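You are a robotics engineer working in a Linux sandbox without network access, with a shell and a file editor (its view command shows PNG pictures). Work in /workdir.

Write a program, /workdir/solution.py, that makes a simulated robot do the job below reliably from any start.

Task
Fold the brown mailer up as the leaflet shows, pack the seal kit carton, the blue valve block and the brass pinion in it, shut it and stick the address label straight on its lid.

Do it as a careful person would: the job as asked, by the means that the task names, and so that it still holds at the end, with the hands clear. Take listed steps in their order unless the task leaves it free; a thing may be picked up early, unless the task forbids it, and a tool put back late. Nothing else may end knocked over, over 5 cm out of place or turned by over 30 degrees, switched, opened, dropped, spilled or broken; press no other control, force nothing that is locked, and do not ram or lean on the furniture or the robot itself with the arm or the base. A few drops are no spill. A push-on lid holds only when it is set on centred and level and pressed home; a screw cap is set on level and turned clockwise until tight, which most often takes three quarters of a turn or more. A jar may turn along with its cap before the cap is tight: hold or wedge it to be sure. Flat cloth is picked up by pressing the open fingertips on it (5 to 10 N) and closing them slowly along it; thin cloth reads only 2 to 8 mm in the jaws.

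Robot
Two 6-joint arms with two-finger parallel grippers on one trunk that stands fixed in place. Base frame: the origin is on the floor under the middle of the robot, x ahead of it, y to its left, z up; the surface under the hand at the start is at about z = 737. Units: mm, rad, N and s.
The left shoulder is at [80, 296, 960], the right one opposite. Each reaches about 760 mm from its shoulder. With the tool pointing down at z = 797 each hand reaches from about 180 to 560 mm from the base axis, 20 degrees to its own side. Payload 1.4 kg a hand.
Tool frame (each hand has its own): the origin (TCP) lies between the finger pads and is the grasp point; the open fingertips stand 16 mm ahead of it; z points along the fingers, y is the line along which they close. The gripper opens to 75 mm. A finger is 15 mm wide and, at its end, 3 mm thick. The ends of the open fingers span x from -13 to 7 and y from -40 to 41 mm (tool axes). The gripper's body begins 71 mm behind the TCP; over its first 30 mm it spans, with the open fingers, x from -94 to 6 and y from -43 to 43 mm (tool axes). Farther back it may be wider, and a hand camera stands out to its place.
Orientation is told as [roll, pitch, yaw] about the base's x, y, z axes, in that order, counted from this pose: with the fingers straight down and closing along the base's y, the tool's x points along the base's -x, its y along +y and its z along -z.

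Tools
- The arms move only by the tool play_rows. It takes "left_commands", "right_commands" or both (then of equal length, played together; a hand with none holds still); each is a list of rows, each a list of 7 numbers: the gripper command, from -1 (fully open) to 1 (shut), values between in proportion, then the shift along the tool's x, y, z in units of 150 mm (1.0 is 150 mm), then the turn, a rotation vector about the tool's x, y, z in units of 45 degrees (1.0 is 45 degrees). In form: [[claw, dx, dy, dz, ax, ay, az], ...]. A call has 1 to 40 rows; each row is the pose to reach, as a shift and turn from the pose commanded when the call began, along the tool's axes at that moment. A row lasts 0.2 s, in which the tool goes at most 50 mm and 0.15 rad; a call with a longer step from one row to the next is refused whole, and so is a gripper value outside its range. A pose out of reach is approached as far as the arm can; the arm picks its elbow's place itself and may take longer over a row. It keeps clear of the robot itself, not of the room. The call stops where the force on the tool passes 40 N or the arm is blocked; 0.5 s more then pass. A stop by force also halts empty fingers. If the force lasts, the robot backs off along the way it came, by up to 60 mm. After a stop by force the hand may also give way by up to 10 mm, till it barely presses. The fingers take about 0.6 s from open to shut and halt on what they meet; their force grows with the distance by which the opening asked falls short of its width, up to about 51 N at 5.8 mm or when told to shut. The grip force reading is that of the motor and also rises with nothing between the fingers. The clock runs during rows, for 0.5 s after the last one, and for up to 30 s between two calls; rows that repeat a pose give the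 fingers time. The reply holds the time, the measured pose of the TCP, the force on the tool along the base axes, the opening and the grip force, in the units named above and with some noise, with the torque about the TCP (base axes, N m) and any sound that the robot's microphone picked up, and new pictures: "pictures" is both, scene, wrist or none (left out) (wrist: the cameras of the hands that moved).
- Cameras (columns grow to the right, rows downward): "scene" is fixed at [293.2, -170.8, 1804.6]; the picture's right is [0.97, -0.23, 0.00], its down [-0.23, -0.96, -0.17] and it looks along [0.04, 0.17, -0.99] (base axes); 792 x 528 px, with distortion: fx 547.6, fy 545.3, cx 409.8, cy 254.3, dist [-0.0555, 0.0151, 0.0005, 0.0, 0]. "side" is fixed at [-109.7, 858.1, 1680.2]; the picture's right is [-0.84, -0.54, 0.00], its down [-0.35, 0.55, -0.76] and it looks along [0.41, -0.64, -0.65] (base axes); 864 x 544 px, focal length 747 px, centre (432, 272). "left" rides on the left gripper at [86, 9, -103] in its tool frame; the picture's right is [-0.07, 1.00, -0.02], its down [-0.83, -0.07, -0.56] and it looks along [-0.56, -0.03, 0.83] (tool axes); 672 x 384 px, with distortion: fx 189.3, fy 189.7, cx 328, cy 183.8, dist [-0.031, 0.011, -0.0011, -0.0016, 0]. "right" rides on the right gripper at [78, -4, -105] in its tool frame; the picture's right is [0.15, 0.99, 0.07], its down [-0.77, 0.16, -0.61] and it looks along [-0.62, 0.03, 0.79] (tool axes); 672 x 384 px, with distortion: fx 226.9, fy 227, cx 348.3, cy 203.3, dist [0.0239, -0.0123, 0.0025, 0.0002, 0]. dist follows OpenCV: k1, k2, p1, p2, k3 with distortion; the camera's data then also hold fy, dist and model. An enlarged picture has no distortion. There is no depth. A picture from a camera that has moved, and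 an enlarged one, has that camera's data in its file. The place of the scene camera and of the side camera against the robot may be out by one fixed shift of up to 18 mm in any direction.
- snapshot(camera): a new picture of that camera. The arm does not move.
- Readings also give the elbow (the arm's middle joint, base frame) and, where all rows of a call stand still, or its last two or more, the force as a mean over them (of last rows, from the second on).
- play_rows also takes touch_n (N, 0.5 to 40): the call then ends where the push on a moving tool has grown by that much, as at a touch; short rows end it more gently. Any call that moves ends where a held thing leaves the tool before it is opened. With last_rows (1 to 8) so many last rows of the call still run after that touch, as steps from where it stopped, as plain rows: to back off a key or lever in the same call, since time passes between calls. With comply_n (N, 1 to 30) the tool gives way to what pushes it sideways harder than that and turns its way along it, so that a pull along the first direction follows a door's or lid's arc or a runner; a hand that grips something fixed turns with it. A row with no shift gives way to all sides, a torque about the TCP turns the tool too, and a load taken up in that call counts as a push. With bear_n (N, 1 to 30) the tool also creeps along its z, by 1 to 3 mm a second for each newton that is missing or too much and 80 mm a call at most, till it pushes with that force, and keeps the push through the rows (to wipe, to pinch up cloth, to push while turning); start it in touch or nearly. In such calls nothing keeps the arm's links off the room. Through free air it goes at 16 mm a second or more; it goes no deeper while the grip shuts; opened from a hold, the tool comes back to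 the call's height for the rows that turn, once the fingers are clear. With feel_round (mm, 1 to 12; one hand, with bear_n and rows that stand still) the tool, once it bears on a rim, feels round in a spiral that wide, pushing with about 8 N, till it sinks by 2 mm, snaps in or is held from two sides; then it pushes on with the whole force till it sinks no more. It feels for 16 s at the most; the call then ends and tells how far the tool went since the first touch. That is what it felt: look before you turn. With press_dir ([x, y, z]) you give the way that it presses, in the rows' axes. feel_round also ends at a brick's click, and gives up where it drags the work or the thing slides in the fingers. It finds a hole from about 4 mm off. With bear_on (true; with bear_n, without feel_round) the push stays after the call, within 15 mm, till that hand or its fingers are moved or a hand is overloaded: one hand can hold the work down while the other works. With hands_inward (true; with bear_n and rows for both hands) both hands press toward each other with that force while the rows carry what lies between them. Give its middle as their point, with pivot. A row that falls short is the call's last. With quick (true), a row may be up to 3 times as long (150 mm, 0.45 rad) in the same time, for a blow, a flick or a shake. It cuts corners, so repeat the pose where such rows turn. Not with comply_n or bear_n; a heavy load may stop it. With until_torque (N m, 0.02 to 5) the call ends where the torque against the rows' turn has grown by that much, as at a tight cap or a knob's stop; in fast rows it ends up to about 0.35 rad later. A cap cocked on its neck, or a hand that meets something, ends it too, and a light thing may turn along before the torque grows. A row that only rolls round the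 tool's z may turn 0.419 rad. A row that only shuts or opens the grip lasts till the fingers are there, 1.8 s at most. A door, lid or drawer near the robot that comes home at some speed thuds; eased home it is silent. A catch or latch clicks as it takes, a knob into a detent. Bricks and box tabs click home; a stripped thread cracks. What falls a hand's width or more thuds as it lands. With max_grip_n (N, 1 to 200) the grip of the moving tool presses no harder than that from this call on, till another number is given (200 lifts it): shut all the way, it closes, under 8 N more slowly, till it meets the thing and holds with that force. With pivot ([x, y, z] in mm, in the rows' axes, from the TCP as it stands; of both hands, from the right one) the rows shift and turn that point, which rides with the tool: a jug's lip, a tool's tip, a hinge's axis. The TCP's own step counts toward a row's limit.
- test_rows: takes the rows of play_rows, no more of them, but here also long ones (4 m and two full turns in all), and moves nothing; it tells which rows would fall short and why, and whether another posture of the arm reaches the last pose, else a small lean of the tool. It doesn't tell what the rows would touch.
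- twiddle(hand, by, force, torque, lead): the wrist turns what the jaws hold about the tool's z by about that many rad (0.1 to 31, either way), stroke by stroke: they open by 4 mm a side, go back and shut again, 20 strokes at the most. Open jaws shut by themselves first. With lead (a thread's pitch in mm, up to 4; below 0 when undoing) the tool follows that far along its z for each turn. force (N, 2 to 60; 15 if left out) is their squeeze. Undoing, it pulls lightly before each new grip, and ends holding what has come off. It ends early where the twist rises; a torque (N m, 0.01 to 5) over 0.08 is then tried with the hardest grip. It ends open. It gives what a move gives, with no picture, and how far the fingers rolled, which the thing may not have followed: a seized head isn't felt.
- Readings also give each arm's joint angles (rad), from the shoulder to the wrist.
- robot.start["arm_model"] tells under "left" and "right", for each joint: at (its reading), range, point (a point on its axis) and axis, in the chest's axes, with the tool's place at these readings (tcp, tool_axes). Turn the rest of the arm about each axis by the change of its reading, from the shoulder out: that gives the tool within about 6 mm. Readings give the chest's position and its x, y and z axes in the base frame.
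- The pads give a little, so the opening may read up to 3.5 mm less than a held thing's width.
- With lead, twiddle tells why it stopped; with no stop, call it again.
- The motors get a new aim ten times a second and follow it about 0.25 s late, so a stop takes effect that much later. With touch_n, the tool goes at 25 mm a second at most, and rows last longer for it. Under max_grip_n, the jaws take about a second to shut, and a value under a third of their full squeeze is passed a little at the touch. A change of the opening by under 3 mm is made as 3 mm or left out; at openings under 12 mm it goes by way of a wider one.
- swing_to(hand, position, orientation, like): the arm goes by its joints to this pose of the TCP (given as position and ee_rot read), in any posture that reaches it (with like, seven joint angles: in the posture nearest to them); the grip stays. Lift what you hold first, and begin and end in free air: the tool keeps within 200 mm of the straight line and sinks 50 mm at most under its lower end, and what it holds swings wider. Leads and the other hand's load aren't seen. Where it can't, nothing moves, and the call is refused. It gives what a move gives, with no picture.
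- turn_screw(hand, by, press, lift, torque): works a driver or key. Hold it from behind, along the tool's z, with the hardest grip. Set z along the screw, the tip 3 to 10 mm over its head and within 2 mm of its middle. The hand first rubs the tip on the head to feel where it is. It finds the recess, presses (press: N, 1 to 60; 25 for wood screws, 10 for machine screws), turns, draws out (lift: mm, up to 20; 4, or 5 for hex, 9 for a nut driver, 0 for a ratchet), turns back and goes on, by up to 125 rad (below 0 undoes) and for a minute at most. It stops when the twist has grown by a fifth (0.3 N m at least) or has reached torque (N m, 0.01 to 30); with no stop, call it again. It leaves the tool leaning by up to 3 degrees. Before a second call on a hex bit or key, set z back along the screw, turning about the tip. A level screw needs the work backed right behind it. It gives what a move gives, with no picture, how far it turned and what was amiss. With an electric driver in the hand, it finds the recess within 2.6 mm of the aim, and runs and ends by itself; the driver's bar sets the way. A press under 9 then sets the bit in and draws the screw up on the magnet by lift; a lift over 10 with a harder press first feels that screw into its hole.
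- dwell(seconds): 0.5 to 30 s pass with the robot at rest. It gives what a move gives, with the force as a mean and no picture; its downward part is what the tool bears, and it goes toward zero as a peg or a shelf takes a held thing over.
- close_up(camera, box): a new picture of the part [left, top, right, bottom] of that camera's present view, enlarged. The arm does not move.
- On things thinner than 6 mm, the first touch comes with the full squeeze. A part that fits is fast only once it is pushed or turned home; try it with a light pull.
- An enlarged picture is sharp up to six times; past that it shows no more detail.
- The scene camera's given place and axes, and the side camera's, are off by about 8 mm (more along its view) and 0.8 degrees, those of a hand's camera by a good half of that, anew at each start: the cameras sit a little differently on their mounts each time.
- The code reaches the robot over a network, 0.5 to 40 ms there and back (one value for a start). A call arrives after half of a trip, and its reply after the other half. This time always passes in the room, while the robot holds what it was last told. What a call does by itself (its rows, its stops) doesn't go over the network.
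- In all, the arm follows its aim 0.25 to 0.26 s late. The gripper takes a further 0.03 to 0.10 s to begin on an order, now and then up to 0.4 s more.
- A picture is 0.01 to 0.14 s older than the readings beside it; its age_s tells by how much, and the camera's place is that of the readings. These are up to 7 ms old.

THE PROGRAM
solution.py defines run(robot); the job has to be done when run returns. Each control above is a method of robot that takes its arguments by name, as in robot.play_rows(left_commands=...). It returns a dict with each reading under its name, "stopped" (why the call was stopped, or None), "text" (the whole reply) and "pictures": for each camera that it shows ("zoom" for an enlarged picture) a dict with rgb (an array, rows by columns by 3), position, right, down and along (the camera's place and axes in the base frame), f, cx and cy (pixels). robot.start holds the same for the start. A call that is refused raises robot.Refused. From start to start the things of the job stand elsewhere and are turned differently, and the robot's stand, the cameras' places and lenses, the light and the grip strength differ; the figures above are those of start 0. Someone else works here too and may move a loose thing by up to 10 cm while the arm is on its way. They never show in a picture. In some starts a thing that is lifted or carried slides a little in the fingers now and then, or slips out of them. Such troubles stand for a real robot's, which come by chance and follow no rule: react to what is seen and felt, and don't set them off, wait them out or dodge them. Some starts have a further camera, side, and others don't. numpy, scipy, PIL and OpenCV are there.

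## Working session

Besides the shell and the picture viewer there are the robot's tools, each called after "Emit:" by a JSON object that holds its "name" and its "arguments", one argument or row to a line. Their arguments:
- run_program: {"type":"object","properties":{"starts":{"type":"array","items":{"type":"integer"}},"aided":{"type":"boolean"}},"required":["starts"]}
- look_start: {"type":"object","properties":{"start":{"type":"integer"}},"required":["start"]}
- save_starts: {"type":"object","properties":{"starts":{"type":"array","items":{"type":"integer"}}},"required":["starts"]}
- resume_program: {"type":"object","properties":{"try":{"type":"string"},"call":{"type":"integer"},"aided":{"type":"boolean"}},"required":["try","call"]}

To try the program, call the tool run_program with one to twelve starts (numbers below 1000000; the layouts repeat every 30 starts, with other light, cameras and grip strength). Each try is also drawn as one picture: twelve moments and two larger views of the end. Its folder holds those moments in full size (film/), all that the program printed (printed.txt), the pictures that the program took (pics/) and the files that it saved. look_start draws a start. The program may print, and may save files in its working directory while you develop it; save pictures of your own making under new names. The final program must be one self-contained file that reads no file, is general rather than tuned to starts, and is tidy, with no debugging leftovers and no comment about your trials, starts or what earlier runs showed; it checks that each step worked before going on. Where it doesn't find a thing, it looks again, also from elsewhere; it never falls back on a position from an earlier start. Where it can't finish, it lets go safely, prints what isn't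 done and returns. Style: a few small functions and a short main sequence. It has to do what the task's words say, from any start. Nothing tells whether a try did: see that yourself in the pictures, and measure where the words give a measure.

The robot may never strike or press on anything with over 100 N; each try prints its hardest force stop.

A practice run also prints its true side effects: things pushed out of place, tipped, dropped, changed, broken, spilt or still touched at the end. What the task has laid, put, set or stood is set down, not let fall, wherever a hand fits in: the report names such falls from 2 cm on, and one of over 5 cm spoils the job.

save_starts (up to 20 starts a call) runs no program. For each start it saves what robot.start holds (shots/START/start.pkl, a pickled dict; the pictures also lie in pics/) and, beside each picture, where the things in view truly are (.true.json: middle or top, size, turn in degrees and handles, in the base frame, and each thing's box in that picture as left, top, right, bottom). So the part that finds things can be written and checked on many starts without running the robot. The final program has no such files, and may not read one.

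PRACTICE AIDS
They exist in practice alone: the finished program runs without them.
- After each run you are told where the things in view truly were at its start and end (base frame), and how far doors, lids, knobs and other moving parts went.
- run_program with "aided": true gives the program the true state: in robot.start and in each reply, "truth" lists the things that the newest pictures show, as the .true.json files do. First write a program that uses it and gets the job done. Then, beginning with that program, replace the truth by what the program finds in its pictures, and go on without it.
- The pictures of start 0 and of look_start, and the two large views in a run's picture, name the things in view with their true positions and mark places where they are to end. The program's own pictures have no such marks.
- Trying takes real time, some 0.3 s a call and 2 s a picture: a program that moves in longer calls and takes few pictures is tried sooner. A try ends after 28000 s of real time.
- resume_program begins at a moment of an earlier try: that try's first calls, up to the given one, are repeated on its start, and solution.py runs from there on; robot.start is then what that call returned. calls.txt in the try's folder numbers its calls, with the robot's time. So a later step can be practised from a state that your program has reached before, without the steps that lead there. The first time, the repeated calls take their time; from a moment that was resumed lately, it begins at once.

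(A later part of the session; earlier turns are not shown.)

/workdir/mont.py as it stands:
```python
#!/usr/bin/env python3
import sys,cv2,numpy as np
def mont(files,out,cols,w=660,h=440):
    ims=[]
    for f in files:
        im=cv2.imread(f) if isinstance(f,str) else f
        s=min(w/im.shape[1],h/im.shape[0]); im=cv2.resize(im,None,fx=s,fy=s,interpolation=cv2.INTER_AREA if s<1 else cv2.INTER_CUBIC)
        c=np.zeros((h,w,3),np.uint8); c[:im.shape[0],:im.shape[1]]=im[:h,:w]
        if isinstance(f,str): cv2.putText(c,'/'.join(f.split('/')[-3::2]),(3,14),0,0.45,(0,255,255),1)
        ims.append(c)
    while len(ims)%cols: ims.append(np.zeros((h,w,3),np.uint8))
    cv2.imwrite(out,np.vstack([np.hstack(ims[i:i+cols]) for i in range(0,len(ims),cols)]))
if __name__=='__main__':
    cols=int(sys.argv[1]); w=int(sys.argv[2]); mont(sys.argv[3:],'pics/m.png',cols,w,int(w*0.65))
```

View /workdir/pics/m.png

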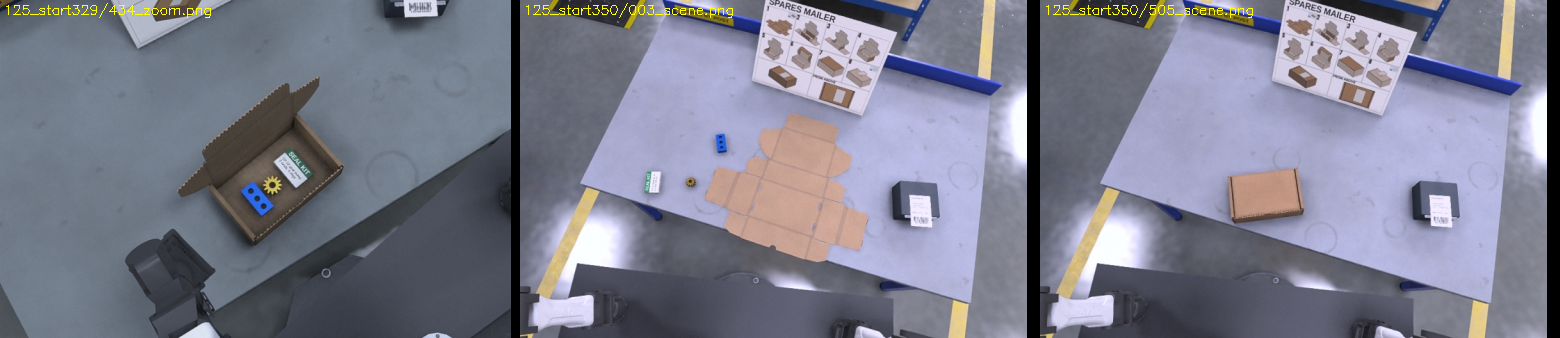

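Emit:
{"name": "run_program", "arguments": {
  "starts": [361,333,334,335,339,340,342,343,344,345,346,347]
}}

```text
start 361: the program ran to its end; ended at 812 s after 500 calls; force stops 0; side effects: none; picture: runs/126_start361/film.png
truly, at the start (base frame, mm): brown mailer middle [401.0, -76.0, 737.0], turned -76.0 degrees; seal kit carton middle [638.0, 225.0, 744.0], turned 157.0 degrees; brown mailer inside top [405.0, -75.0, 739.0], turned -76.0 degrees; blue valve block middle [576.0, 176.0, 744.0], turned -9.0 degrees; brass pinion middle [431.0, 216.0, 744.0], turned -165.0 degrees; address label middle [404.0, -449.0, 811.0], turned -86.0 degrees; brown mailer right front ear middle [335.0, -231.0, 737.0], turned to -0.0 degrees (shut 90.0, open 0.0); brown mailer front wall middle [302.0, -100.0, 737.0], turned to 0.0 degrees (shut 90.0, open 0.0); brown mailer right outer wall middle [436.0, -217.0, 737.0], turned to -0.0 degrees (shut 90.0, open 0.0); brown mailer right wall top middle [445.0, -255.0, 737.0], turned to 0.0 degrees (shut 90.0, open 0.0); brown mailer right inner wall middle [455.0, -294.0, 737.0], turned to 0.0 degrees (shut 90.0, open 0.0); brown mailer right back ear middle [532.0, -183.0, 737.0], turned to 0.0 degrees (shut 90.0, open 0.0); brown mailer back wall middle [502.0, -51.0, 737.0], turned to -0.0 degrees (shut 90.0, open 0.0); brown mailer left front ear middle [270.0, 31.0, 737.0], turned to -0.0 degrees (shut 90.0, open 0.0); brown mailer left outer wall middle [367.0, 65.0, 737.0], turned to 0.0 degrees (shut 90.0, open 0.0); brown mailer left back ear middle [468.0, 79.0, 737.0], turned to 0.0 degrees (shut 90.0, open 0.0)
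truly, at the end (base frame, mm): brown mailer middle [450.0, -5.0, 737.0], turned -76.0 degrees; seal kit carton middle [458.0, -45.0, 747.0], turned -166.0 degrees; brown mailer inside top [454.0, -4.0, 739.0], turned -76.0 degrees; blue valve block middle [437.0, 48.0, 747.0], turned 14.0 degrees; brass pinion middle [446.0, 7.0, 747.0], turned 125.0 degrees; address label middle [457.0, -23.0, 810.0], turned -75.0 degrees
truly, parts that move: brown mailer right front ear turns from 90 (shut) to 0 (open) degrees: -0 at the start, -33.7 to 157.3 on the way, 89.6 at the end; brown mailer front wall turns from 90 (shut) to 0 (open) degrees: 0 at the start, 0 to 148.4 on the way, 89.3 at the end; brown mailer right outer wall turns from 90 (shut) to 0 (open) degrees: -0 at the start, -6.2 to 90.3 on the way, 89.7 at the end; brown mailer right wall top turns from 90 (shut) to 0 (open) degrees: 0 at the start, -1.4 to 99.8 on the way, 81.1 at the end; brown mailer right inner wall turns from 90 (shut) to 0 (open) degrees: 0 at the start, -0.9 to 105 on the way, 98.3 at the end; brown mailer right back ear turns from 90 (shut) to 0 (open) degrees: 0 at the start, 0 to 155.4 on the way, 89.6 at the end; brown mailer back wall turns from 90 (shut) to 0 (open) degrees: -0 at the start, -0.1 to 91.1 on the way, 91 at the end; brown mailer left front ear turns from 90 (shut) to 0 (open) degrees: -0 at the start, -33.4 to 158.4 on the way, 89.6 at the end

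start 333: the program ran to its end; ended at 756 s after 463 calls; force stops 0; side effects: none; picture: runs/126_start333/film.png
truly, at the start (base frame, mm): brown mailer middle [394.0, -4.0, 733.0], turned -103.0 degrees; seal kit carton middle [384.0, 300.0, 739.0], turned 130.0 degrees; brown mailer inside top [398.0, -4.0, 734.0], turned -103.0 degrees; blue valve block middle [489.0, 300.0, 739.0], turned -113.0 degrees; brass pinion middle [561.0, 246.0, 740.0], turned -145.0 degrees; address label middle [455.0, -440.0, 806.0], turned -91.0 degrees; brown mailer right front ear middle [265.0, -112.0, 733.0], turned to -0.0 degrees (shut 90.0, open 0.0); brown mailer front wall middle [294.0, 19.0, 733.0], turned to 0.0 degrees (shut 90.0, open 0.0); brown mailer left front ear middle [325.0, 151.0, 733.0], turned to -0.0 degrees (shut 90.0, open 0.0); brown mailer right outer wall middle [362.0, -145.0, 733.0], turned to -0.0 degrees (shut 90.0, open 0.0); brown mailer right wall top middle [353.0, -184.0, 733.0], turned to 0.0 degrees (shut 90.0, open 0.0); brown mailer left inner wall middle [444.0, 215.0, 733.0], turned to 0.0 degrees (shut 90.0, open 0.0); brown mailer left wall top middle [436.0, 177.0, 733.0], turned to 0.0 degrees (shut 90.0, open 0.0); brown mailer left outer wall middle [427.0, 138.0, 733.0], turned to 0.0 degrees (shut 90.0, open 0.0); brown mailer right inner wall middle [344.0, -222.0, 733.0], turned to 0.0 degrees (shut 90.0, open 0.0); brown mailer right back ear middle [463.0, -158.0, 733.0], turned to 0.0 degrees (shut 90.0, open 0.0)
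truly, at the end (base frame, mm): brown mailer middle [426.0, -27.0, 733.0], turned -91.0 degrees; seal kit carton middle [425.0, -73.0, 742.0], turned 180.0 degrees; brown mailer inside top [430.0, -27.0, 734.0], turned -91.0 degrees; blue valve block middle [425.0, 20.0, 742.0], turned 179.0 degrees; brass pinion middle [415.0, -17.0, 743.0], turned -140.0 degrees; address label middle [425.0, -48.0, 805.0], turned -91.0 degrees
truly, parts that move: brown mailer right front ear turns from 90 (shut) to 0 (open) degrees: -0 at the start, -42.4 to 158.5 on the way, 89.6 at the end; brown mailer front wall turns from 90 (shut) to 0 (open) degrees: 0 at the start, 0 to 150.5 on the way, 89.3 at the end; brown mailer left front ear turns from 90 (shut) to 0 (open) degrees: -0 at the start, -42.5 to 157.8 on the way, 89.6 at the end; brown mailer right outer wall turns from 90 (shut) to 0 (open) degrees: -0 at the start, -6 to 90.3 on the way, 89.7 at the end; brown mailer right wall top turns from 90 (shut) to 0 (open) degrees: 0 at the start, -1.2 to 99.7 on the way, 83.9 at the end; brown mailer left inner wall turns from 90 (shut) to 0 (open) degrees: 0 at the start, -0.6 to 102.7 on the way, 97.5 at the end; brown mailer left wall top turns from 90 (shut) to 0 (open) degrees: 0 at the start, -1 to 98.9 on the way, 81.9 at the end; brown mailer left outer wall turns from 90 (shut) to 0 (open) degrees: 0 at the start, -4.8 to 90.3 on the way, 89.7 at the end

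start 334: the program ran to its end; ended at 828 s after 500 calls; force stops 0; side effects: none; picture: runs/126_start334/film.png
truly, at the start (base frame, mm): brown mailer middle [427.0, -112.0, 750.0], turned -112.0 degrees; seal kit carton middle [512.0, 262.0, 757.0], turned 62.0 degrees; brown mailer inside top [430.0, -114.0, 751.0], turned -112.0 degrees; blue valve block middle [604.0, 243.0, 756.0], turned -136.0 degrees; brass pinion middle [399.0, 267.0, 757.0], turned 166.0 degrees; address label middle [542.0, -454.0, 823.0], turned -140.0 degrees; brown mailer right inner wall middle [341.0, -320.0, 750.0], turned to 0.0 degrees (shut 90.0, open 0.0); brown mailer right wall top middle [356.0, -283.0, 750.0], turned to 0.0 degrees (shut 90.0, open 0.0); brown mailer right outer wall middle [371.0, -246.0, 750.0], turned to -0.0 degrees (shut 90.0, open 0.0); brown mailer right front ear middle [281.0, -198.0, 750.0], turned to -0.0 degrees (shut 90.0, open 0.0); brown mailer right back ear middle [469.0, -276.0, 750.0], turned to 0.0 degrees (shut 90.0, open 0.0); label feeder middle [565.0, -480.0, 786.0], turned -140.0 degrees; brown mailer right lid wing middle [569.0, -306.0, 750.0], turned to 0.0 degrees (shut 90.0, open 0.0); brown mailer front wall middle [332.0, -73.0, 750.0], turned to 0.0 degrees (shut 90.0, open 0.0)
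truly, at the end (base frame, mm): brown mailer middle [412.0, -20.0, 750.0], turned -85.0 degrees; seal kit carton middle [415.0, -64.0, 760.0], turned 7.0 degrees; brown mailer inside top [416.0, -19.0, 751.0], turned -85.0 degrees; blue valve block middle [408.0, 29.0, 759.0], turned -176.0 degrees; brass pinion middle [410.0, -12.0, 760.0], turned 89.0 degrees; address label middle [411.0, -41.0, 822.0], turned -85.0 degrees
truly, parts that move: brown mailer right inner wall turns from 90 (shut) to 0 (open) degrees: 0 at the start, -1 to 104.2 on the way, 98.9 at the end; brown mailer right wall top turns from 90 (shut) to 0 (open) degrees: 0 at the start, -1.5 to 99.6 on the way, 80.5 at the end; brown mailer right outer wall turns from 90 (shut) to 0 (open) degrees: -0 at the start, -6.6 to 90.3 on the way, 89.7 at the end; brown mailer right front ear turns from 90 (shut) to 0 (open) degrees: -0 at the start, -36.4 to 157 on the way, 89.6 at the end; brown mailer right back ear turns from 90 (shut) to 0 (open) degrees: 0 at the start, 0 to 157.2 on the way, 89.6 at the end; brown mailer right lid wing turns from 90 (shut) to 0 (open) degrees: 0 at the start, 0 to 172 on the way, 103.1 at the end; brown mailer front wall turns from 90 (shut) to 0 (open) degrees: 0 at the start, 0 to 148.9 on the way, 89.3 at the end; brown mailer left inner wall turns from 90 (shut) to 0 (open) degrees: 0 at the start, -0.6 to 105.4 on the way, 96.9 at the end

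start 335: the program ran to its end; ended at 792 s after 481 calls; force stops 0; side effects: none; picture: runs/126_start335/film.png
truly, at the start (base frame, mm): brown mailer middle [429.0, -20.0, 751.0], turned -115.0 degrees; seal kit carton middle [594.0, 392.0, 758.0], turned 84.0 degrees; brown mailer inside top [432.0, -22.0, 752.0], turned -115.0 degrees; blue valve block middle [403.0, 329.0, 757.0], turned -179.0 degrees; brass pinion middle [458.0, 436.0, 758.0], turned 16.0 degrees; address label middle [471.0, -389.0, 824.0], turned -78.0 degrees; brown mailer right front ear middle [280.0, -101.0, 751.0], turned to -0.0 degrees (shut 90.0, open 0.0); brown mailer front wall middle [335.0, 23.0, 751.0], turned to 0.0 degrees (shut 90.0, open 0.0); brown mailer right outer wall middle [368.0, -152.0, 751.0], turned to 0.0 degrees (shut 90.0, open 0.0); brown mailer right wall top middle [351.0, -188.0, 751.0], turned to 0.0 degrees (shut 90.0, open 0.0); brown mailer right inner wall middle [335.0, -224.0, 751.0], turned to 0.0 degrees (shut 90.0, open 0.0); brown mailer left front ear middle [392.0, 145.0, 751.0], turned to -0.0 degrees (shut 90.0, open 0.0); brown mailer right back ear middle [465.0, -185.0, 751.0], turned to 0.0 degrees (shut 90.0, open 0.0); brown mailer back wall middle [522.0, -63.0, 751.0], turned to -0.0 degrees (shut 90.0, open 0.0); brown mailer left outer wall middle [489.0, 112.0, 751.0], turned to 0.0 degrees (shut 90.0, open 0.0); brown mailer left wall top middle [506.0, 148.0, 751.0], turned to 0.0 degrees (shut 90.0, open 0.0)
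truly, at the end (base frame, mm): brown mailer middle [395.0, 21.0, 751.0], turned -84.0 degrees; seal kit carton middle [400.0, -21.0, 761.0], turned 6.0 degrees; brown mailer inside top [399.0, 22.0, 752.0], turned -84.0 degrees; blue valve block middle [394.0, 73.0, 760.0], turned -174.0 degrees; brass pinion middle [391.0, 34.0, 761.0], turned -4.0 degrees; address label middle [399.0, 1.0, 824.0], turned -84.0 degrees
truly, parts that move: brown mailer right front ear turns from 90 (shut) to 0 (open) degrees: -0 at the start, -37.3 to 160.1 on the way, 89.6 at the end; brown mailer front wall turns from 90 (shut) to 0 (open) degrees: 0 at the start, 0 to 149.2 on the way, 89.3 at the end; brown mailer right outer wall turns from 90 (shut) to 0 (open) degrees: 0 at the start, -5.8 to 90.3 on the way, 89.7 at the end; brown mailer right wall top turns from 90 (shut) to 0 (open) degrees: 0 at the start, -1.1 to 99.7 on the way, 80.9 at the end; brown mailer right inner wall turns from 90 (shut) to 0 (open) degrees: 0 at the start, -0.7 to 106.7 on the way, 98.5 at the end; brown mailer left front ear turns from 90 (shut) to 0 (open) degrees: -0 at the start, -37.4 to 155.5 on the way, 89.6 at the end; brown mailer right back ear turns from 90 (shut) to 0 (open) degrees: 0 at the start, 0 to 155.1 on the way, 89.6 at the end; brown mailer back wall turns from 90 (shut) to 0 (open) degrees: -0 at the start, -0 to 91.1 on the way, 91 at the end

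start 339: the program ran to its end; ended at 1382 s after 814 calls; force stops 1, the hardest at 40 N; side effects: none; picture: runs/126_start339/film.png
truly, at the start (base frame, mm): brown mailer middle [391.0, 168.0, 736.0], turned -84.0 degrees; seal kit carton middle [582.0, 532.0, 742.0], turned 62.0 degrees; brown mailer inside top [395.0, 168.0, 737.0], turned -84.0 degrees; blue valve block middle [465.0, 682.0, 742.0], turned -157.0 degrees; brass pinion middle [289.0, 579.0, 742.0], turned 176.0 degrees; address label middle [687.0, -192.0, 809.0], turned -45.0 degrees; brown mailer right front ear middle [304.0, 23.0, 736.0], turned to -0.0 degrees (shut 90.0, open 0.0); brown mailer front wall middle [289.0, 157.0, 736.0], turned to 0.0 degrees (shut 90.0, open 0.0); brown mailer right outer wall middle [406.0, 24.0, 736.0], turned to -0.0 degrees (shut 90.0, open 0.0); brown mailer right wall top middle [410.0, -16.0, 736.0], turned to 0.0 degrees (shut 90.0, open 0.0); brown mailer right inner wall middle [414.0, -55.0, 736.0], turned to 0.0 degrees (shut 90.0, open 0.0); brown mailer right back ear middle [506.0, 44.0, 736.0], turned to 0.0 degrees (shut 90.0, open 0.0); brown mailer left front ear middle [276.0, 292.0, 736.0], turned to -0.0 degrees (shut 90.0, open 0.0); brown mailer back wall middle [494.0, 179.0, 736.0], turned to -0.0 degrees (shut 90.0, open 0.0); brown mailer left inner wall middle [368.0, 391.0, 736.0], turned to 0.0 degrees (shut 90.0, open 0.0); brown mailer left outer wall middle [376.0, 312.0, 736.0], turned to 0.0 degrees (shut 90.0, open 0.0)
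truly, at the end (base frame, mm): brown mailer middle [456.0, -23.0, 736.0], turned -80.0 degrees; seal kit carton middle [457.0, -66.0, 745.0], turned 10.0 degrees; brown mailer inside top [460.0, -22.0, 737.0], turned -80.0 degrees; blue valve block middle [444.0, 30.0, 745.0], turned -172.0 degrees; brass pinion middle [436.0, -8.0, 745.0], turned 134.0 degrees; address label middle [458.0, -42.0, 808.0], turned -80.0 degrees
truly, parts that move: brown mailer right front ear turns from 90 (shut) to 0 (open) degrees: -0 at the start, -25.3 to 158.6 on the way, 89.6 at the end; brown mailer front wall turns from 90 (shut) to 0 (open) degrees: 0 at the start, 0 to 145.9 on the way, 89.3 at the end; brown mailer right outer wall turns from 90 (shut) to 0 (open) degrees: -0 at the start, -8 to 90.3 on the way, 89.6 at the end; brown mailer right wall top turns from 90 (shut) to 0 (open) degrees: 0 at the start, -1.3 to 99.8 on the way, 86.7 at the end; brown mailer right inner wall turns from 90 (shut) to 0 (open) degrees: 0 at the start, -0.8 to 107.3 on the way, 92.8 at the end; brown mailer right back ear turns from 90 (shut) to 0 (open) degrees: 0 at the start, 0 to 154.3 on the way, 89.6 at the end; brown mailer left front ear turns from 90 (shut) to 0 (open) degrees: -0 at the start, -25.8 to 159.8 on the way, 89.6 at the end; brown mailer back wall turns from 90 (shut) to 0 (open) degrees: -0 at the start, -0 to 91.1 on the way, 91 at the end

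start 340: the program ran to its end; ended at 766 s after 468 calls; force stops 0; side effects: none; picture: runs/126_start340/film.png
truly, at the start (base frame, mm): brown mailer middle [453.0, -72.0, 740.0], turned -48.0 degrees; seal kit carton middle [427.0, 340.0, 747.0], turned -157.0 degrees; brown mailer inside top [456.0, -69.0, 742.0], turned -48.0 degrees; blue valve block middle [569.0, 304.0, 747.0], turned 10.0 degrees; brass pinion middle [317.0, 202.0, 747.0], turned 152.0 degrees; address label middle [619.0, -384.0, 814.0], turned -73.0 degrees; brown mailer front wall middle [377.0, -140.0, 740.0], turned to 0.0 degrees (shut 90.0, open 0.0); brown mailer left front ear middle [288.0, -38.0, 740.0], turned to -0.0 degrees (shut 90.0, open 0.0); brown mailer left outer wall middle [357.0, 37.0, 740.0], turned to 0.0 degrees (shut 90.0, open 0.0); brown mailer right front ear middle [467.0, -240.0, 740.0], turned to -0.0 degrees (shut 90.0, open 0.0); brown mailer left wall top middle [330.0, 66.0, 740.0], turned to 0.0 degrees (shut 90.0, open 0.0); brown mailer left inner wall middle [304.0, 96.0, 740.0], turned to 0.0 degrees (shut 90.0, open 0.0); brown mailer right outer wall middle [550.0, -180.0, 740.0], turned to -0.0 degrees (shut 90.0, open 0.0); brown mailer back wall middle [530.0, -3.0, 740.0], turned to -0.0 degrees (shut 90.0, open 0.0); brown mailer left back ear middle [439.0, 97.0, 740.0], turned to 0.0 degrees (shut 90.0, open 0.0); brown mailer right wall top middle [576.0, -210.0, 740.0], turned to 0.0 degrees (shut 90.0, open 0.0)
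truly, at the end (base frame, mm): brown mailer middle [413.0, -9.0, 740.0], turned -87.0 degrees; seal kit carton middle [412.0, -53.0, 750.0], turned -178.0 degrees; brown mailer inside top [417.0, -8.0, 742.0], turned -87.0 degrees; blue valve block middle [411.0, 42.0, 750.0], turned 1.0 degrees; brass pinion middle [406.0, 5.0, 750.0], turned -112.0 degrees; address label middle [416.0, -30.0, 813.0], turned -87.0 degrees
truly, parts that move: brown mailer front wall turns from 90 (shut) to 0 (open) degrees: 0 at the start, 0 to 149.9 on the way, 89.3 at the end; brown mailer left front ear turns from 90 (shut) to 0 (open) degrees: -0 at the start, -39.5 to 158.9 on the way, 89.6 at the end; brown mailer left outer wall turns from 90 (shut) to 0 (open) degrees: 0 at the start, -5.6 to 90.2 on the way, 89.7 at the end; brown mailer right front ear turns from 90 (shut) to 0 (open) degrees: -0 at the start, -39.4 to 159.8 on the way, 89.6 at the end; brown mailer left wall top turns from 90 (shut) to 0 (open) degrees: 0 at the start, -1.5 to 98.3 on the way, 81.9 at the end; brown mailer left inner wall turns from 90 (shut) to 0 (open) degrees: 0 at the start, -1.1 to 104.9 on the way, 97.5 at the end; brown mailer right outer wall turns from 90 (shut) to 0 (open) degrees: -0 at the start, -6.4 to 90.3 on the way, 89.7 at the end; brown mailer back wall turns from 90 (shut) to 0 (open) degrees: -0 at the start, -0.3 to 91.1 on the way, 91 at the end

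start 342: the program ran to its end; ended at 744 s after 455 calls; force stops 0; side effects: none; picture: runs/126_start342/film.png
truly, at the start (base frame, mm): brown mailer middle [384.0, 35.0, 740.0], turned -104.0 degrees; seal kit carton middle [296.0, 448.0, 747.0], turned 64.0 degrees; brown mailer inside top [388.0, 34.0, 742.0], turned -104.0 degrees; blue valve block middle [552.0, 380.0, 747.0], turned -43.0 degrees; brass pinion middle [458.0, 562.0, 747.0], turned -136.0 degrees; address label middle [471.0, -331.0, 814.0], turned -85.0 degrees; label feeder middle [506.0, -328.0, 776.0], turned -85.0 degrees; brown mailer right inner wall middle [331.0, -183.0, 740.0], turned to 0.0 degrees (shut 90.0, open 0.0); brown mailer right wall top middle [340.0, -144.0, 740.0], turned to 0.0 degrees (shut 90.0, open 0.0); brown mailer right outer wall middle [350.0, -106.0, 740.0], turned to -0.0 degrees (shut 90.0, open 0.0); brown mailer right back ear middle [451.0, -120.0, 740.0], turned to 0.0 degrees (shut 90.0, open 0.0); brown mailer right front ear middle [253.0, -72.0, 740.0], turned to -0.0 degrees (shut 90.0, open 0.0); brown mailer right lid wing middle [554.0, -135.0, 740.0], turned to 0.0 degrees (shut 90.0, open 0.0)
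truly, at the end (base frame, mm): brown mailer middle [422.0, -26.0, 740.0], turned -87.0 degrees; brown mailer inside top [426.0, -25.0, 742.0], turned -87.0 degrees; blue valve block middle [421.0, 27.0, 750.0], turned 3.0 degrees; brass pinion middle [415.0, -9.0, 750.0], turned 177.0 degrees; address label middle [422.0, -46.0, 813.0], turned -87.0 degrees
truly, parts that move: brown mailer right inner wall turns from 90 (shut) to 0 (open) degrees: 0 at the start, -0.8 to 109.3 on the way, 98.8 at the end; brown mailer right wall top turns from 90 (shut) to 0 (open) degrees: 0 at the start, -1.3 to 99.6 on the way, 80.6 at the end; brown mailer right outer wall turns from 90 (shut) to 0 (open) degrees: -0 at the start, -6.4 to 90.3 on the way, 89.7 at the end; brown mailer right back ear turns from 90 (shut) to 0 (open) degrees: 0 at the start, 0 to 158.1 on the way, 89.6 at the end; brown mailer right front ear turns from 90 (shut) to 0 (open) degrees: -0 at the start, -45.6 to 158.6 on the way, 89.6 at the end; brown mailer right lid wing turns from 90 (shut) to 0 (open) degrees: 0 at the start, 0 to 172 on the way, 103.1 at the end; brown mailer left outer wall turns from 90 (shut) to 0 (open) degrees: 0 at the start, -6 to 90.1 on the way, 89.7 at the end; brown mailer left wall top turns from 90 (shut) to 0 (open) degrees: 0 at the start, -1.4 to 89.4 on the way, 81.6 at the end

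start 343: the program ran to its end; ended at 749 s after 462 calls; force stops 0; side effects: none; picture: runs/126_start343/film.png
truly, at the start (base frame, mm): brown mailer middle [393.0, 132.0, 734.0], turned -92.0 degrees; seal kit carton middle [435.0, 606.0, 741.0], turned 18.0 degrees; brown mailer inside top [397.0, 132.0, 736.0], turned -92.0 degrees; blue valve block middle [522.0, 374.0, 740.0], turned -59.0 degrees; brass pinion middle [489.0, 482.0, 741.0], turned 99.0 degrees; address label middle [695.0, -192.0, 808.0], turned -50.0 degrees; brown mailer right front ear middle [287.0, 0.0, 734.0], turned to -0.0 degrees (shut 90.0, open 0.0); brown mailer front wall middle [290.0, 135.0, 734.0], turned to 0.0 degrees (shut 90.0, open 0.0); brown mailer right outer wall middle [389.0, -13.0, 734.0], turned to -0.0 degrees (shut 90.0, open 0.0); brown mailer right wall top middle [388.0, -53.0, 734.0], turned to 0.0 degrees (shut 90.0, open 0.0); brown mailer right inner wall middle [386.0, -92.0, 734.0], turned to 0.0 degrees (shut 90.0, open 0.0); brown mailer left inner wall middle [400.0, 356.0, 734.0], turned to 0.0 degrees (shut 90.0, open 0.0); brown mailer left wall top middle [399.0, 317.0, 734.0], turned to 0.0 degrees (shut 90.0, open 0.0); brown mailer left front ear middle [296.0, 270.0, 734.0], turned to -0.0 degrees (shut 90.0, open 0.0); brown mailer left outer wall middle [398.0, 277.0, 734.0], turned to 0.0 degrees (shut 90.0, open 0.0); brown mailer right back ear middle [491.0, -6.0, 734.0], turned to 0.0 degrees (shut 90.0, open 0.0)
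truly, at the end (base frame, mm): brown mailer middle [406.0, 17.0, 734.0], turned -74.0 degrees; seal kit carton middle [411.0, -25.0, 744.0], turned 15.0 degrees; brown mailer inside top [410.0, 18.0, 736.0], turned -74.0 degrees; blue valve block middle [387.0, 67.0, 743.0], turned 14.0 degrees; brass pinion middle [393.0, 32.0, 744.0], turned 66.0 degrees; address label middle [411.0, -4.0, 807.0], turned -74.0 degrees
truly, parts that move: brown mailer right front ear turns from 90 (shut) to 0 (open) degrees: -0 at the start, -34.7 to 158.3 on the way, 89.6 at the end; brown mailer front wall turns from 90 (shut) to 0 (open) degrees: 0 at the start, 0 to 148.6 on the way, 89.3 at the end; brown mailer right outer wall turns from 90 (shut) to 0 (open) degrees: -0 at the start, -7.5 to 90.3 on the way, 89.7 at the end; brown mailer right wall top turns from 90 (shut) to 0 (open) degrees: 0 at the start, -1.7 to 99.7 on the way, 81.3 at the end; brown mailer right inner wall turns from 90 (shut) to 0 (open) degrees: 0 at the start, -1.1 to 103.1 on the way, 98.1 at the end; brown mailer left inner wall turns from 90 (shut) to 0 (open) degrees: 0 at the start, -0.8 to 108.9 on the way, 97 at the end; brown mailer left wall top turns from 90 (shut) to 0 (open) degrees: 0 at the start, -1.3 to 99.3 on the way, 82.3 at the end; brown mailer left front ear turns from 90 (shut) to 0 (open) degrees: -0 at the start, -34.9 to 156.9 on the way, 89.6 at the end

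start 344: the program ran to its end; ended at 842 s after 516 calls; force stops 0; side effects: none; picture: runs/126_start344/film.png
truly, at the start (base frame, mm): brown mailer middle [363.0, 14.0, 742.0], turned -71.0 degrees; seal kit carton middle [321.0, 329.0, 749.0], turned -116.0 degrees; brown mailer inside top [367.0, 15.0, 744.0], turned -71.0 degrees; blue valve block middle [248.0, 364.0, 749.0], turned -90.0 degrees; brass pinion middle [452.0, 252.0, 749.0], turned -105.0 degrees; address label middle [494.0, -359.0, 816.0], turned -52.0 degrees; brown mailer front wall middle [266.0, -19.0, 742.0], turned to 0.0 degrees (shut 90.0, open 0.0); brown mailer left front ear middle [224.0, 109.0, 742.0], turned to -0.0 degrees (shut 90.0, open 0.0); brown mailer right front ear middle [310.0, -147.0, 742.0], turned to -0.0 degrees (shut 90.0, open 0.0); brown mailer left inner wall middle [291.0, 226.0, 742.0], turned to 0.0 degrees (shut 90.0, open 0.0); brown mailer left wall top middle [304.0, 189.0, 742.0], turned to 0.0 degrees (shut 90.0, open 0.0); brown mailer left outer wall middle [317.0, 151.0, 742.0], turned to 0.0 degrees (shut 90.0, open 0.0); brown mailer left back ear middle [416.0, 174.0, 742.0], turned to 0.0 degrees (shut 90.0, open 0.0); brown mailer right outer wall middle [410.0, -124.0, 742.0], turned to -0.0 degrees (shut 90.0, open 0.0); brown mailer back wall middle [461.0, 47.0, 742.0], turned to -0.0 degrees (shut 90.0, open 0.0); brown mailer right wall top middle [423.0, -161.0, 742.0], turned to 0.0 degrees (shut 90.0, open 0.0)
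truly, at the end (base frame, mm): brown mailer middle [447.0, -11.0, 742.0], turned -80.0 degrees; seal kit carton middle [453.0, -57.0, 752.0], turned -170.0 degrees; brown mailer inside top [451.0, -10.0, 744.0], turned -80.0 degrees; blue valve block middle [443.0, 39.0, 752.0], turned -171.0 degrees; brass pinion middle [440.0, 1.0, 752.0], turned -148.0 degrees; address label middle [451.0, -28.0, 815.0], turned -80.0 degrees
truly, parts that move: brown mailer front wall turns from 90 (shut) to 0 (open) degrees: 0 at the start, 0 to 150.2 on the way, 89.4 at the end; brown mailer left front ear turns from 90 (shut) to 0 (open) degrees: -0 at the start, -41.1 to 159.7 on the way, 89.6 at the end; brown mailer right front ear turns from 90 (shut) to 0 (open) degrees: -0 at the start, -41.1 to 158.8 on the way, 89.6 at the end; brown mailer left inner wall turns from 90 (shut) to 0 (open) degrees: 0 at the start, -0.9 to 105 on the way, 97.3 at the end; brown mailer left wall top turns from 90 (shut) to 0 (open) degrees: 0 at the start, -1.5 to 99.4 on the way, 82.1 at the end; brown mailer left outer wall turns from 90 (shut) to 0 (open) degrees: 0 at the start, -6.4 to 90.3 on the way, 89.7 at the end; brown mailer left back ear turns from 90 (shut) to 0 (open) degrees: 0 at the start, 0 to 156.6 on the way, 89.6 at the end; brown mailer right outer wall turns from 90 (shut) to 0 (open) degrees: -0 at the start, -6.1 to 90.3 on the way, 89.7 at the end

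start 345: the program ran to its end; ended at 824 s after 498 calls; force stops 0; side effects: none; picture: runs/126_start345/film.png
truly, at the start (base frame, mm): brown mailer middle [370.0, 93.0, 742.0], turned -89.0 degrees; seal kit carton middle [642.0, 348.0, 748.0], turned 19.0 degrees; brown mailer inside top [374.0, 93.0, 743.0], turned -89.0 degrees; blue valve block middle [472.0, 306.0, 749.0], turned 133.0 degrees; brass pinion middle [410.0, 445.0, 748.0], turned -44.0 degrees; address label middle [349.0, -419.0, 815.0], turned -71.0 degrees; brown mailer right front ear middle [272.0, -45.0, 742.0], turned to -0.0 degrees (shut 90.0, open 0.0); brown mailer front wall middle [267.0, 90.0, 742.0], turned to 0.0 degrees (shut 90.0, open 0.0); brown mailer right outer wall middle [374.0, -52.0, 742.0], turned to -0.0 degrees (shut 90.0, open 0.0); brown mailer right wall top middle [375.0, -92.0, 742.0], turned to 0.0 degrees (shut 90.0, open 0.0); brown mailer left wall top middle [365.0, 277.0, 742.0], turned to 0.0 degrees (shut 90.0, open 0.0); brown mailer left inner wall middle [364.0, 317.0, 742.0], turned to 0.0 degrees (shut 90.0, open 0.0); brown mailer left outer wall middle [366.0, 238.0, 742.0], turned to 0.0 degrees (shut 90.0, open 0.0); brown mailer left front ear middle [265.0, 225.0, 742.0], turned to -0.0 degrees (shut 90.0, open 0.0); brown mailer right inner wall middle [376.0, -131.0, 742.0], turned to 0.0 degrees (shut 90.0, open 0.0); brown mailer right back ear middle [475.0, -40.0, 742.0], turned to 0.0 degrees (shut 90.0, open 0.0)
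truly, at the end (base frame, mm): brown mailer middle [447.0, 43.0, 742.0], turned -73.0 degrees; seal kit carton middle [459.0, 0.0, 751.0], turned 17.0 degrees; brown mailer inside top [450.0, 44.0, 743.0], turned -73.0 degrees; blue valve block middle [432.0, 92.0, 752.0], turned -164.0 degrees; brass pinion middle [435.0, 56.0, 751.0], turned -106.0 degrees; address label middle [453.0, 24.0, 814.0], turned -73.0 degrees; label feeder middle [382.0, -408.0, 778.0], turned -71.0 degrees
truly, parts that move: brown mailer right front ear turns from 90 (shut) to 0 (open) degrees: -0 at the start, -33 to 156 on the way, 89.6 at the end; brown mailer front wall turns from 90 (shut) to 0 (open) degrees: 0 at the start, 0 to 148.6 on the way, 89.3 at the end; brown mailer right outer wall turns from 90 (shut) to 0 (open) degrees: -0 at the start, -5.6 to 90.3 on the way, 89.7 at the end; brown mailer right wall top turns from 90 (shut) to 0 (open) degrees: 0 at the start, -0.9 to 99.7 on the way, 82.9 at the end; brown mailer left wall top turns from 90 (shut) to 0 (open) degrees: 0 at the start, -1.4 to 92.9 on the way, 82.1 at the end; brown mailer left inner wall turns from 90 (shut) to 0 (open) degrees: 0 at the start, -1 to 110.1 on the way, 97.2 at the end; brown mailer left outer wall turns from 90 (shut) to 0 (open) degrees: 0 at the start, -6.1 to 90.1 on the way, 89.7 at the end; brown mailer left front ear turns from 90 (shut) to 0 (open) degrees: -0 at the start, -32.9 to 159.3 on the way, 89.6 at the end

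start 346: the program ran to its end; ended at 868 s after 510 calls; force stops 0; side effects: none; picture: runs/126_start346/film.png
truly, at the start (base frame, mm): brown mailer middle [252.0, 132.0, 749.0], turned -73.0 degrees; seal kit carton middle [213.0, 532.0, 755.0], turned -9.0 degrees; brown mailer inside top [256.0, 133.0, 750.0], turned -73.0 degrees; blue valve block middle [458.0, 412.0, 756.0], turned 28.0 degrees; brass pinion middle [454.0, 484.0, 756.0], turned 26.0 degrees; address label middle [348.0, -360.0, 822.0], turned -63.0 degrees; brown mailer right outer wall middle [294.0, -7.0, 749.0], turned to -0.0 degrees (shut 90.0, open 0.0); brown mailer right wall top middle [305.0, -45.0, 749.0], turned to 0.0 degrees (shut 90.0, open 0.0); brown mailer right front ear middle [193.0, -27.0, 749.0], turned to -0.0 degrees (shut 90.0, open 0.0); brown mailer right inner wall middle [316.0, -83.0, 749.0], turned to 0.0 degrees (shut 90.0, open 0.0); brown mailer right back ear middle [388.0, 32.0, 749.0], turned to 0.0 degrees (shut 90.0, open 0.0); brown mailer left inner wall middle [187.0, 347.0, 749.0], turned to 0.0 degrees (shut 90.0, open 0.0); brown mailer left wall top middle [198.0, 309.0, 749.0], turned to 0.0 degrees (shut 90.0, open 0.0); brown mailer left back ear middle [310.0, 291.0, 749.0], turned to 0.0 degrees (shut 90.0, open 0.0); brown mailer front wall middle [153.0, 102.0, 749.0], turned to 0.0 degrees (shut 90.0, open 0.0); brown mailer left outer wall middle [210.0, 271.0, 749.0], turned to 0.0 degrees (shut 90.0, open 0.0)
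truly, at the end (base frame, mm): brown mailer middle [455.0, 43.0, 749.0], turned -76.0 degrees; seal kit carton middle [463.0, -1.0, 758.0], turned 14.0 degrees; brown mailer inside top [459.0, 44.0, 750.0], turned -76.0 degrees; blue valve block middle [440.0, 90.0, 759.0], turned 14.0 degrees; brass pinion middle [448.0, 51.0, 759.0], turned 22.0 degrees; address label middle [459.0, 24.0, 821.0], turned -76.0 degrees
truly, parts that move: brown mailer right outer wall turns from 90 (shut) to 0 (open) degrees: -0 at the start, -6.8 to 90.3 on the way, 89.7 at the end; brown mailer right wall top turns from 90 (shut) to 0 (open) degrees: 0 at the start, -1.4 to 99.7 on the way, 84.5 at the end; brown mailer right front ear turns from 90 (shut) to 0 (open) degrees: -0 at the start, -23.8 to 159.6 on the way, 89.6 at the end; brown mailer right inner wall turns from 90 (shut) to 0 (open) degrees: 0 at the start, -0.9 to 108.9 on the way, 94.9 at the end; brown mailer right back ear turns from 90 (shut) to 0 (open) degrees: 0 at the start, 0 to 157.9 on the way, 89.6 at the end; brown mailer left inner wall turns from 90 (shut) to 0 (open) degrees: 0 at the start, -0.8 to 110.9 on the way, 98.5 at the end; brown mailer left wall top turns from 90 (shut) to 0 (open) degrees: 0 at the start, -1.1 to 82.7 on the way, 80.9 at the end; brown mailer left back ear turns from 90 (shut) to 0 (open) degrees: 0 at the start, 0 to 157.5 on the way, 89.6 at the end

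start 347: the program ran to its end; ended at 803 s after 496 calls; force stops 0; side effects: none; picture: runs/126_start347/film.png
truly, at the start (base frame, mm): brown mailer middle [334.0, -25.0, 746.0], turned -76.0 degrees; seal kit carton middle [594.0, 393.0, 753.0], turned -43.0 degrees; brown mailer inside top [338.0, -24.0, 747.0], turned -76.0 degrees; blue valve block middle [390.0, 244.0, 752.0], turned -166.0 degrees; brass pinion middle [470.0, 312.0, 752.0], turned 55.0 degrees; address label middle [443.0, -427.0, 819.0], turned -101.0 degrees; brown mailer front wall middle [235.0, -50.0, 746.0], turned to 0.0 degrees (shut 90.0, open 0.0); brown mailer right front ear middle [269.0, -181.0, 746.0], turned to -0.0 degrees (shut 90.0, open 0.0); brown mailer left wall top middle [289.0, 154.0, 746.0], turned to 0.0 degrees (shut 90.0, open 0.0); brown mailer left inner wall middle [279.0, 192.0, 746.0], turned to 0.0 degrees (shut 90.0, open 0.0); brown mailer left outer wall middle [299.0, 116.0, 746.0], turned to 0.0 degrees (shut 90.0, open 0.0); brown mailer right outer wall middle [370.0, -166.0, 746.0], turned to -0.0 degrees (shut 90.0, open 0.0); brown mailer left back ear middle [400.0, 131.0, 746.0], turned to 0.0 degrees (shut 90.0, open 0.0); brown mailer left front ear middle [202.0, 81.0, 746.0], turned to -0.0 degrees (shut 90.0, open 0.0); brown mailer right wall top middle [380.0, -204.0, 746.0], turned to 0.0 degrees (shut 90.0, open 0.0); brown mailer back wall middle [434.0, 0.0, 746.0], turned to -0.0 degrees (shut 90.0, open 0.0)
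truly, at the end (base frame, mm): brown mailer middle [417.0, -1.0, 746.0], turned -93.0 degrees; seal kit carton middle [409.0, -45.0, 756.0], turned -3.0 degrees; brown mailer inside top [421.0, -1.0, 747.0], turned -93.0 degrees; blue valve block middle [419.0, 52.0, 755.0], turned 176.0 degrees; brass pinion middle [413.0, 13.0, 755.0], turned -24.0 degrees; address label middle [417.0, -21.0, 818.0], turned -94.0 degrees
truly, parts that move: brown mailer front wall turns from 90 (shut) to 0 (open) degrees: 0 at the start, 0 to 150.1 on the way, 89.3 at the end; brown mailer right front ear turns from 90 (shut) to 0 (open) degrees: -0 at the start, -41.2 to 157.7 on the way, 89.6 at the end; brown mailer left wall top turns from 90 (shut) to 0 (open) degrees: 0 at the start, -1.3 to 99.3 on the way, 83.4 at the end; brown mailer left inner wall turns from 90 (shut) to 0 (open) degrees: 0 at the start, -0.8 to 105.7 on the way, 96 at the end; brown mailer left outer wall turns from 90 (shut) to 0 (open) degrees: 0 at the start, -6.2 to 90.3 on the way, 89.7 at the end; brown mailer right outer wall turns from 90 (shut) to 0 (open) degrees: -0 at the start, -6.6 to 90.3 on the way, 89.7 at the end; brown mailer left back ear turns from 90 (shut) to 0 (open) degrees: 0 at the start, 0 to 157.5 on the way, 89.6 at the end; brown mailer left front ear turns from 90 (shut) to 0 (open) degrees: -0 at the start, -41.2 to 156.7 on the way, 89.6 at the end
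```

```bash
cd /workdir; for d in runs/126_*; do echo "$d: $(wc -c < $d/printed.txt) $(cat $d/printed.txt | head -3)"; done; ./mont.py 5 310 $(for d in runs/126_*; do ls $d/pics/*zoom.png | sort -V | tail -n 1; done) $(ls runs/126_start342/pics/*zoom.png | sort -V | tail -n 11 | head -n 1); ls runs/126_start339/pics/*.png | sort -V | xargs -n1 basename | sed 's/.png//' | tr '\n' ' '; grep -v -E "^[0-9]+ [0-9.]+ s [a-z_]+$" runs/126_start339/calls.txt | head
```

```text
runs/126_start333: 0 
runs/126_start334: 0 
runs/126_start335: 0 
runs/126_start339: 0 
runs/126_start340: 0 
runs/126_start342: 0 
runs/126_start343: 0 
runs/126_start344: 0 
runs/126_start345: 0 
runs/126_start346: 0 
runs/126_start347: 0 
runs/126_start361: 0 
000_left 000_right 000_scene 000_side 003_scene 006_left 009_left 011_left 013_left 015_left 017_left 022_right 024_right 026_right 029_right 031_right 033_right 035_zoom 036_scene 037_zoom 038_scene 039_scene 040_scene 041_scene 046_left 057_scene 062_left 066_scene 071_left 082_scene 087_left 097_scene 102_left 112_scene 116_left 130_left 140_scene 144_left 155_scene 159_left 169_scene 173_left 183_scene 187_left 197_scene 201_left 204_scene 208_left 218_scene 222_left 232_scene 236_left 246_scene 250_left 260_scene 261_zoom 278_zoom 295_zoom 299_left 303_left 307_left 311_left 316_left 320_left 324_left 330_right 334_right 338_right 342_right 347_right 351_right 354_zoom 355_scene 356_scene 357_scene 361_left 370_scene 374_left 383_scene 387_left 396_scene 400_left 409_scene 413_left 422_scene 426_left 435_scene 439_left 448_scene 452_left 461_scene 465_left 474_scene 478_left 487_scene 488_zoom 505_zoom 506_zoom 527_zoom 528_zoom 529_zoom 544_zoom 545_zoom 560_zoom 561_zoom 569_zoom 585_zoom 586_zoom 603_zoom 604_zoom 642_zoom 643_zoom 652_zoom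 676_zoom 677_zoom 682_left 688_zoom 695_zoom 696_zoom 700_left 705_zoom 712_zoom 713_zoom 717_left 723_zoom 730_zoom 731_zoom 792_zoom 793_zoom 811_zoom 812_scene 813_zoom 814_scene 820_right 821_zoom 825_zoom 840_zoom 841_zoom 850_zoom 852_zoom 853_zoom 
```

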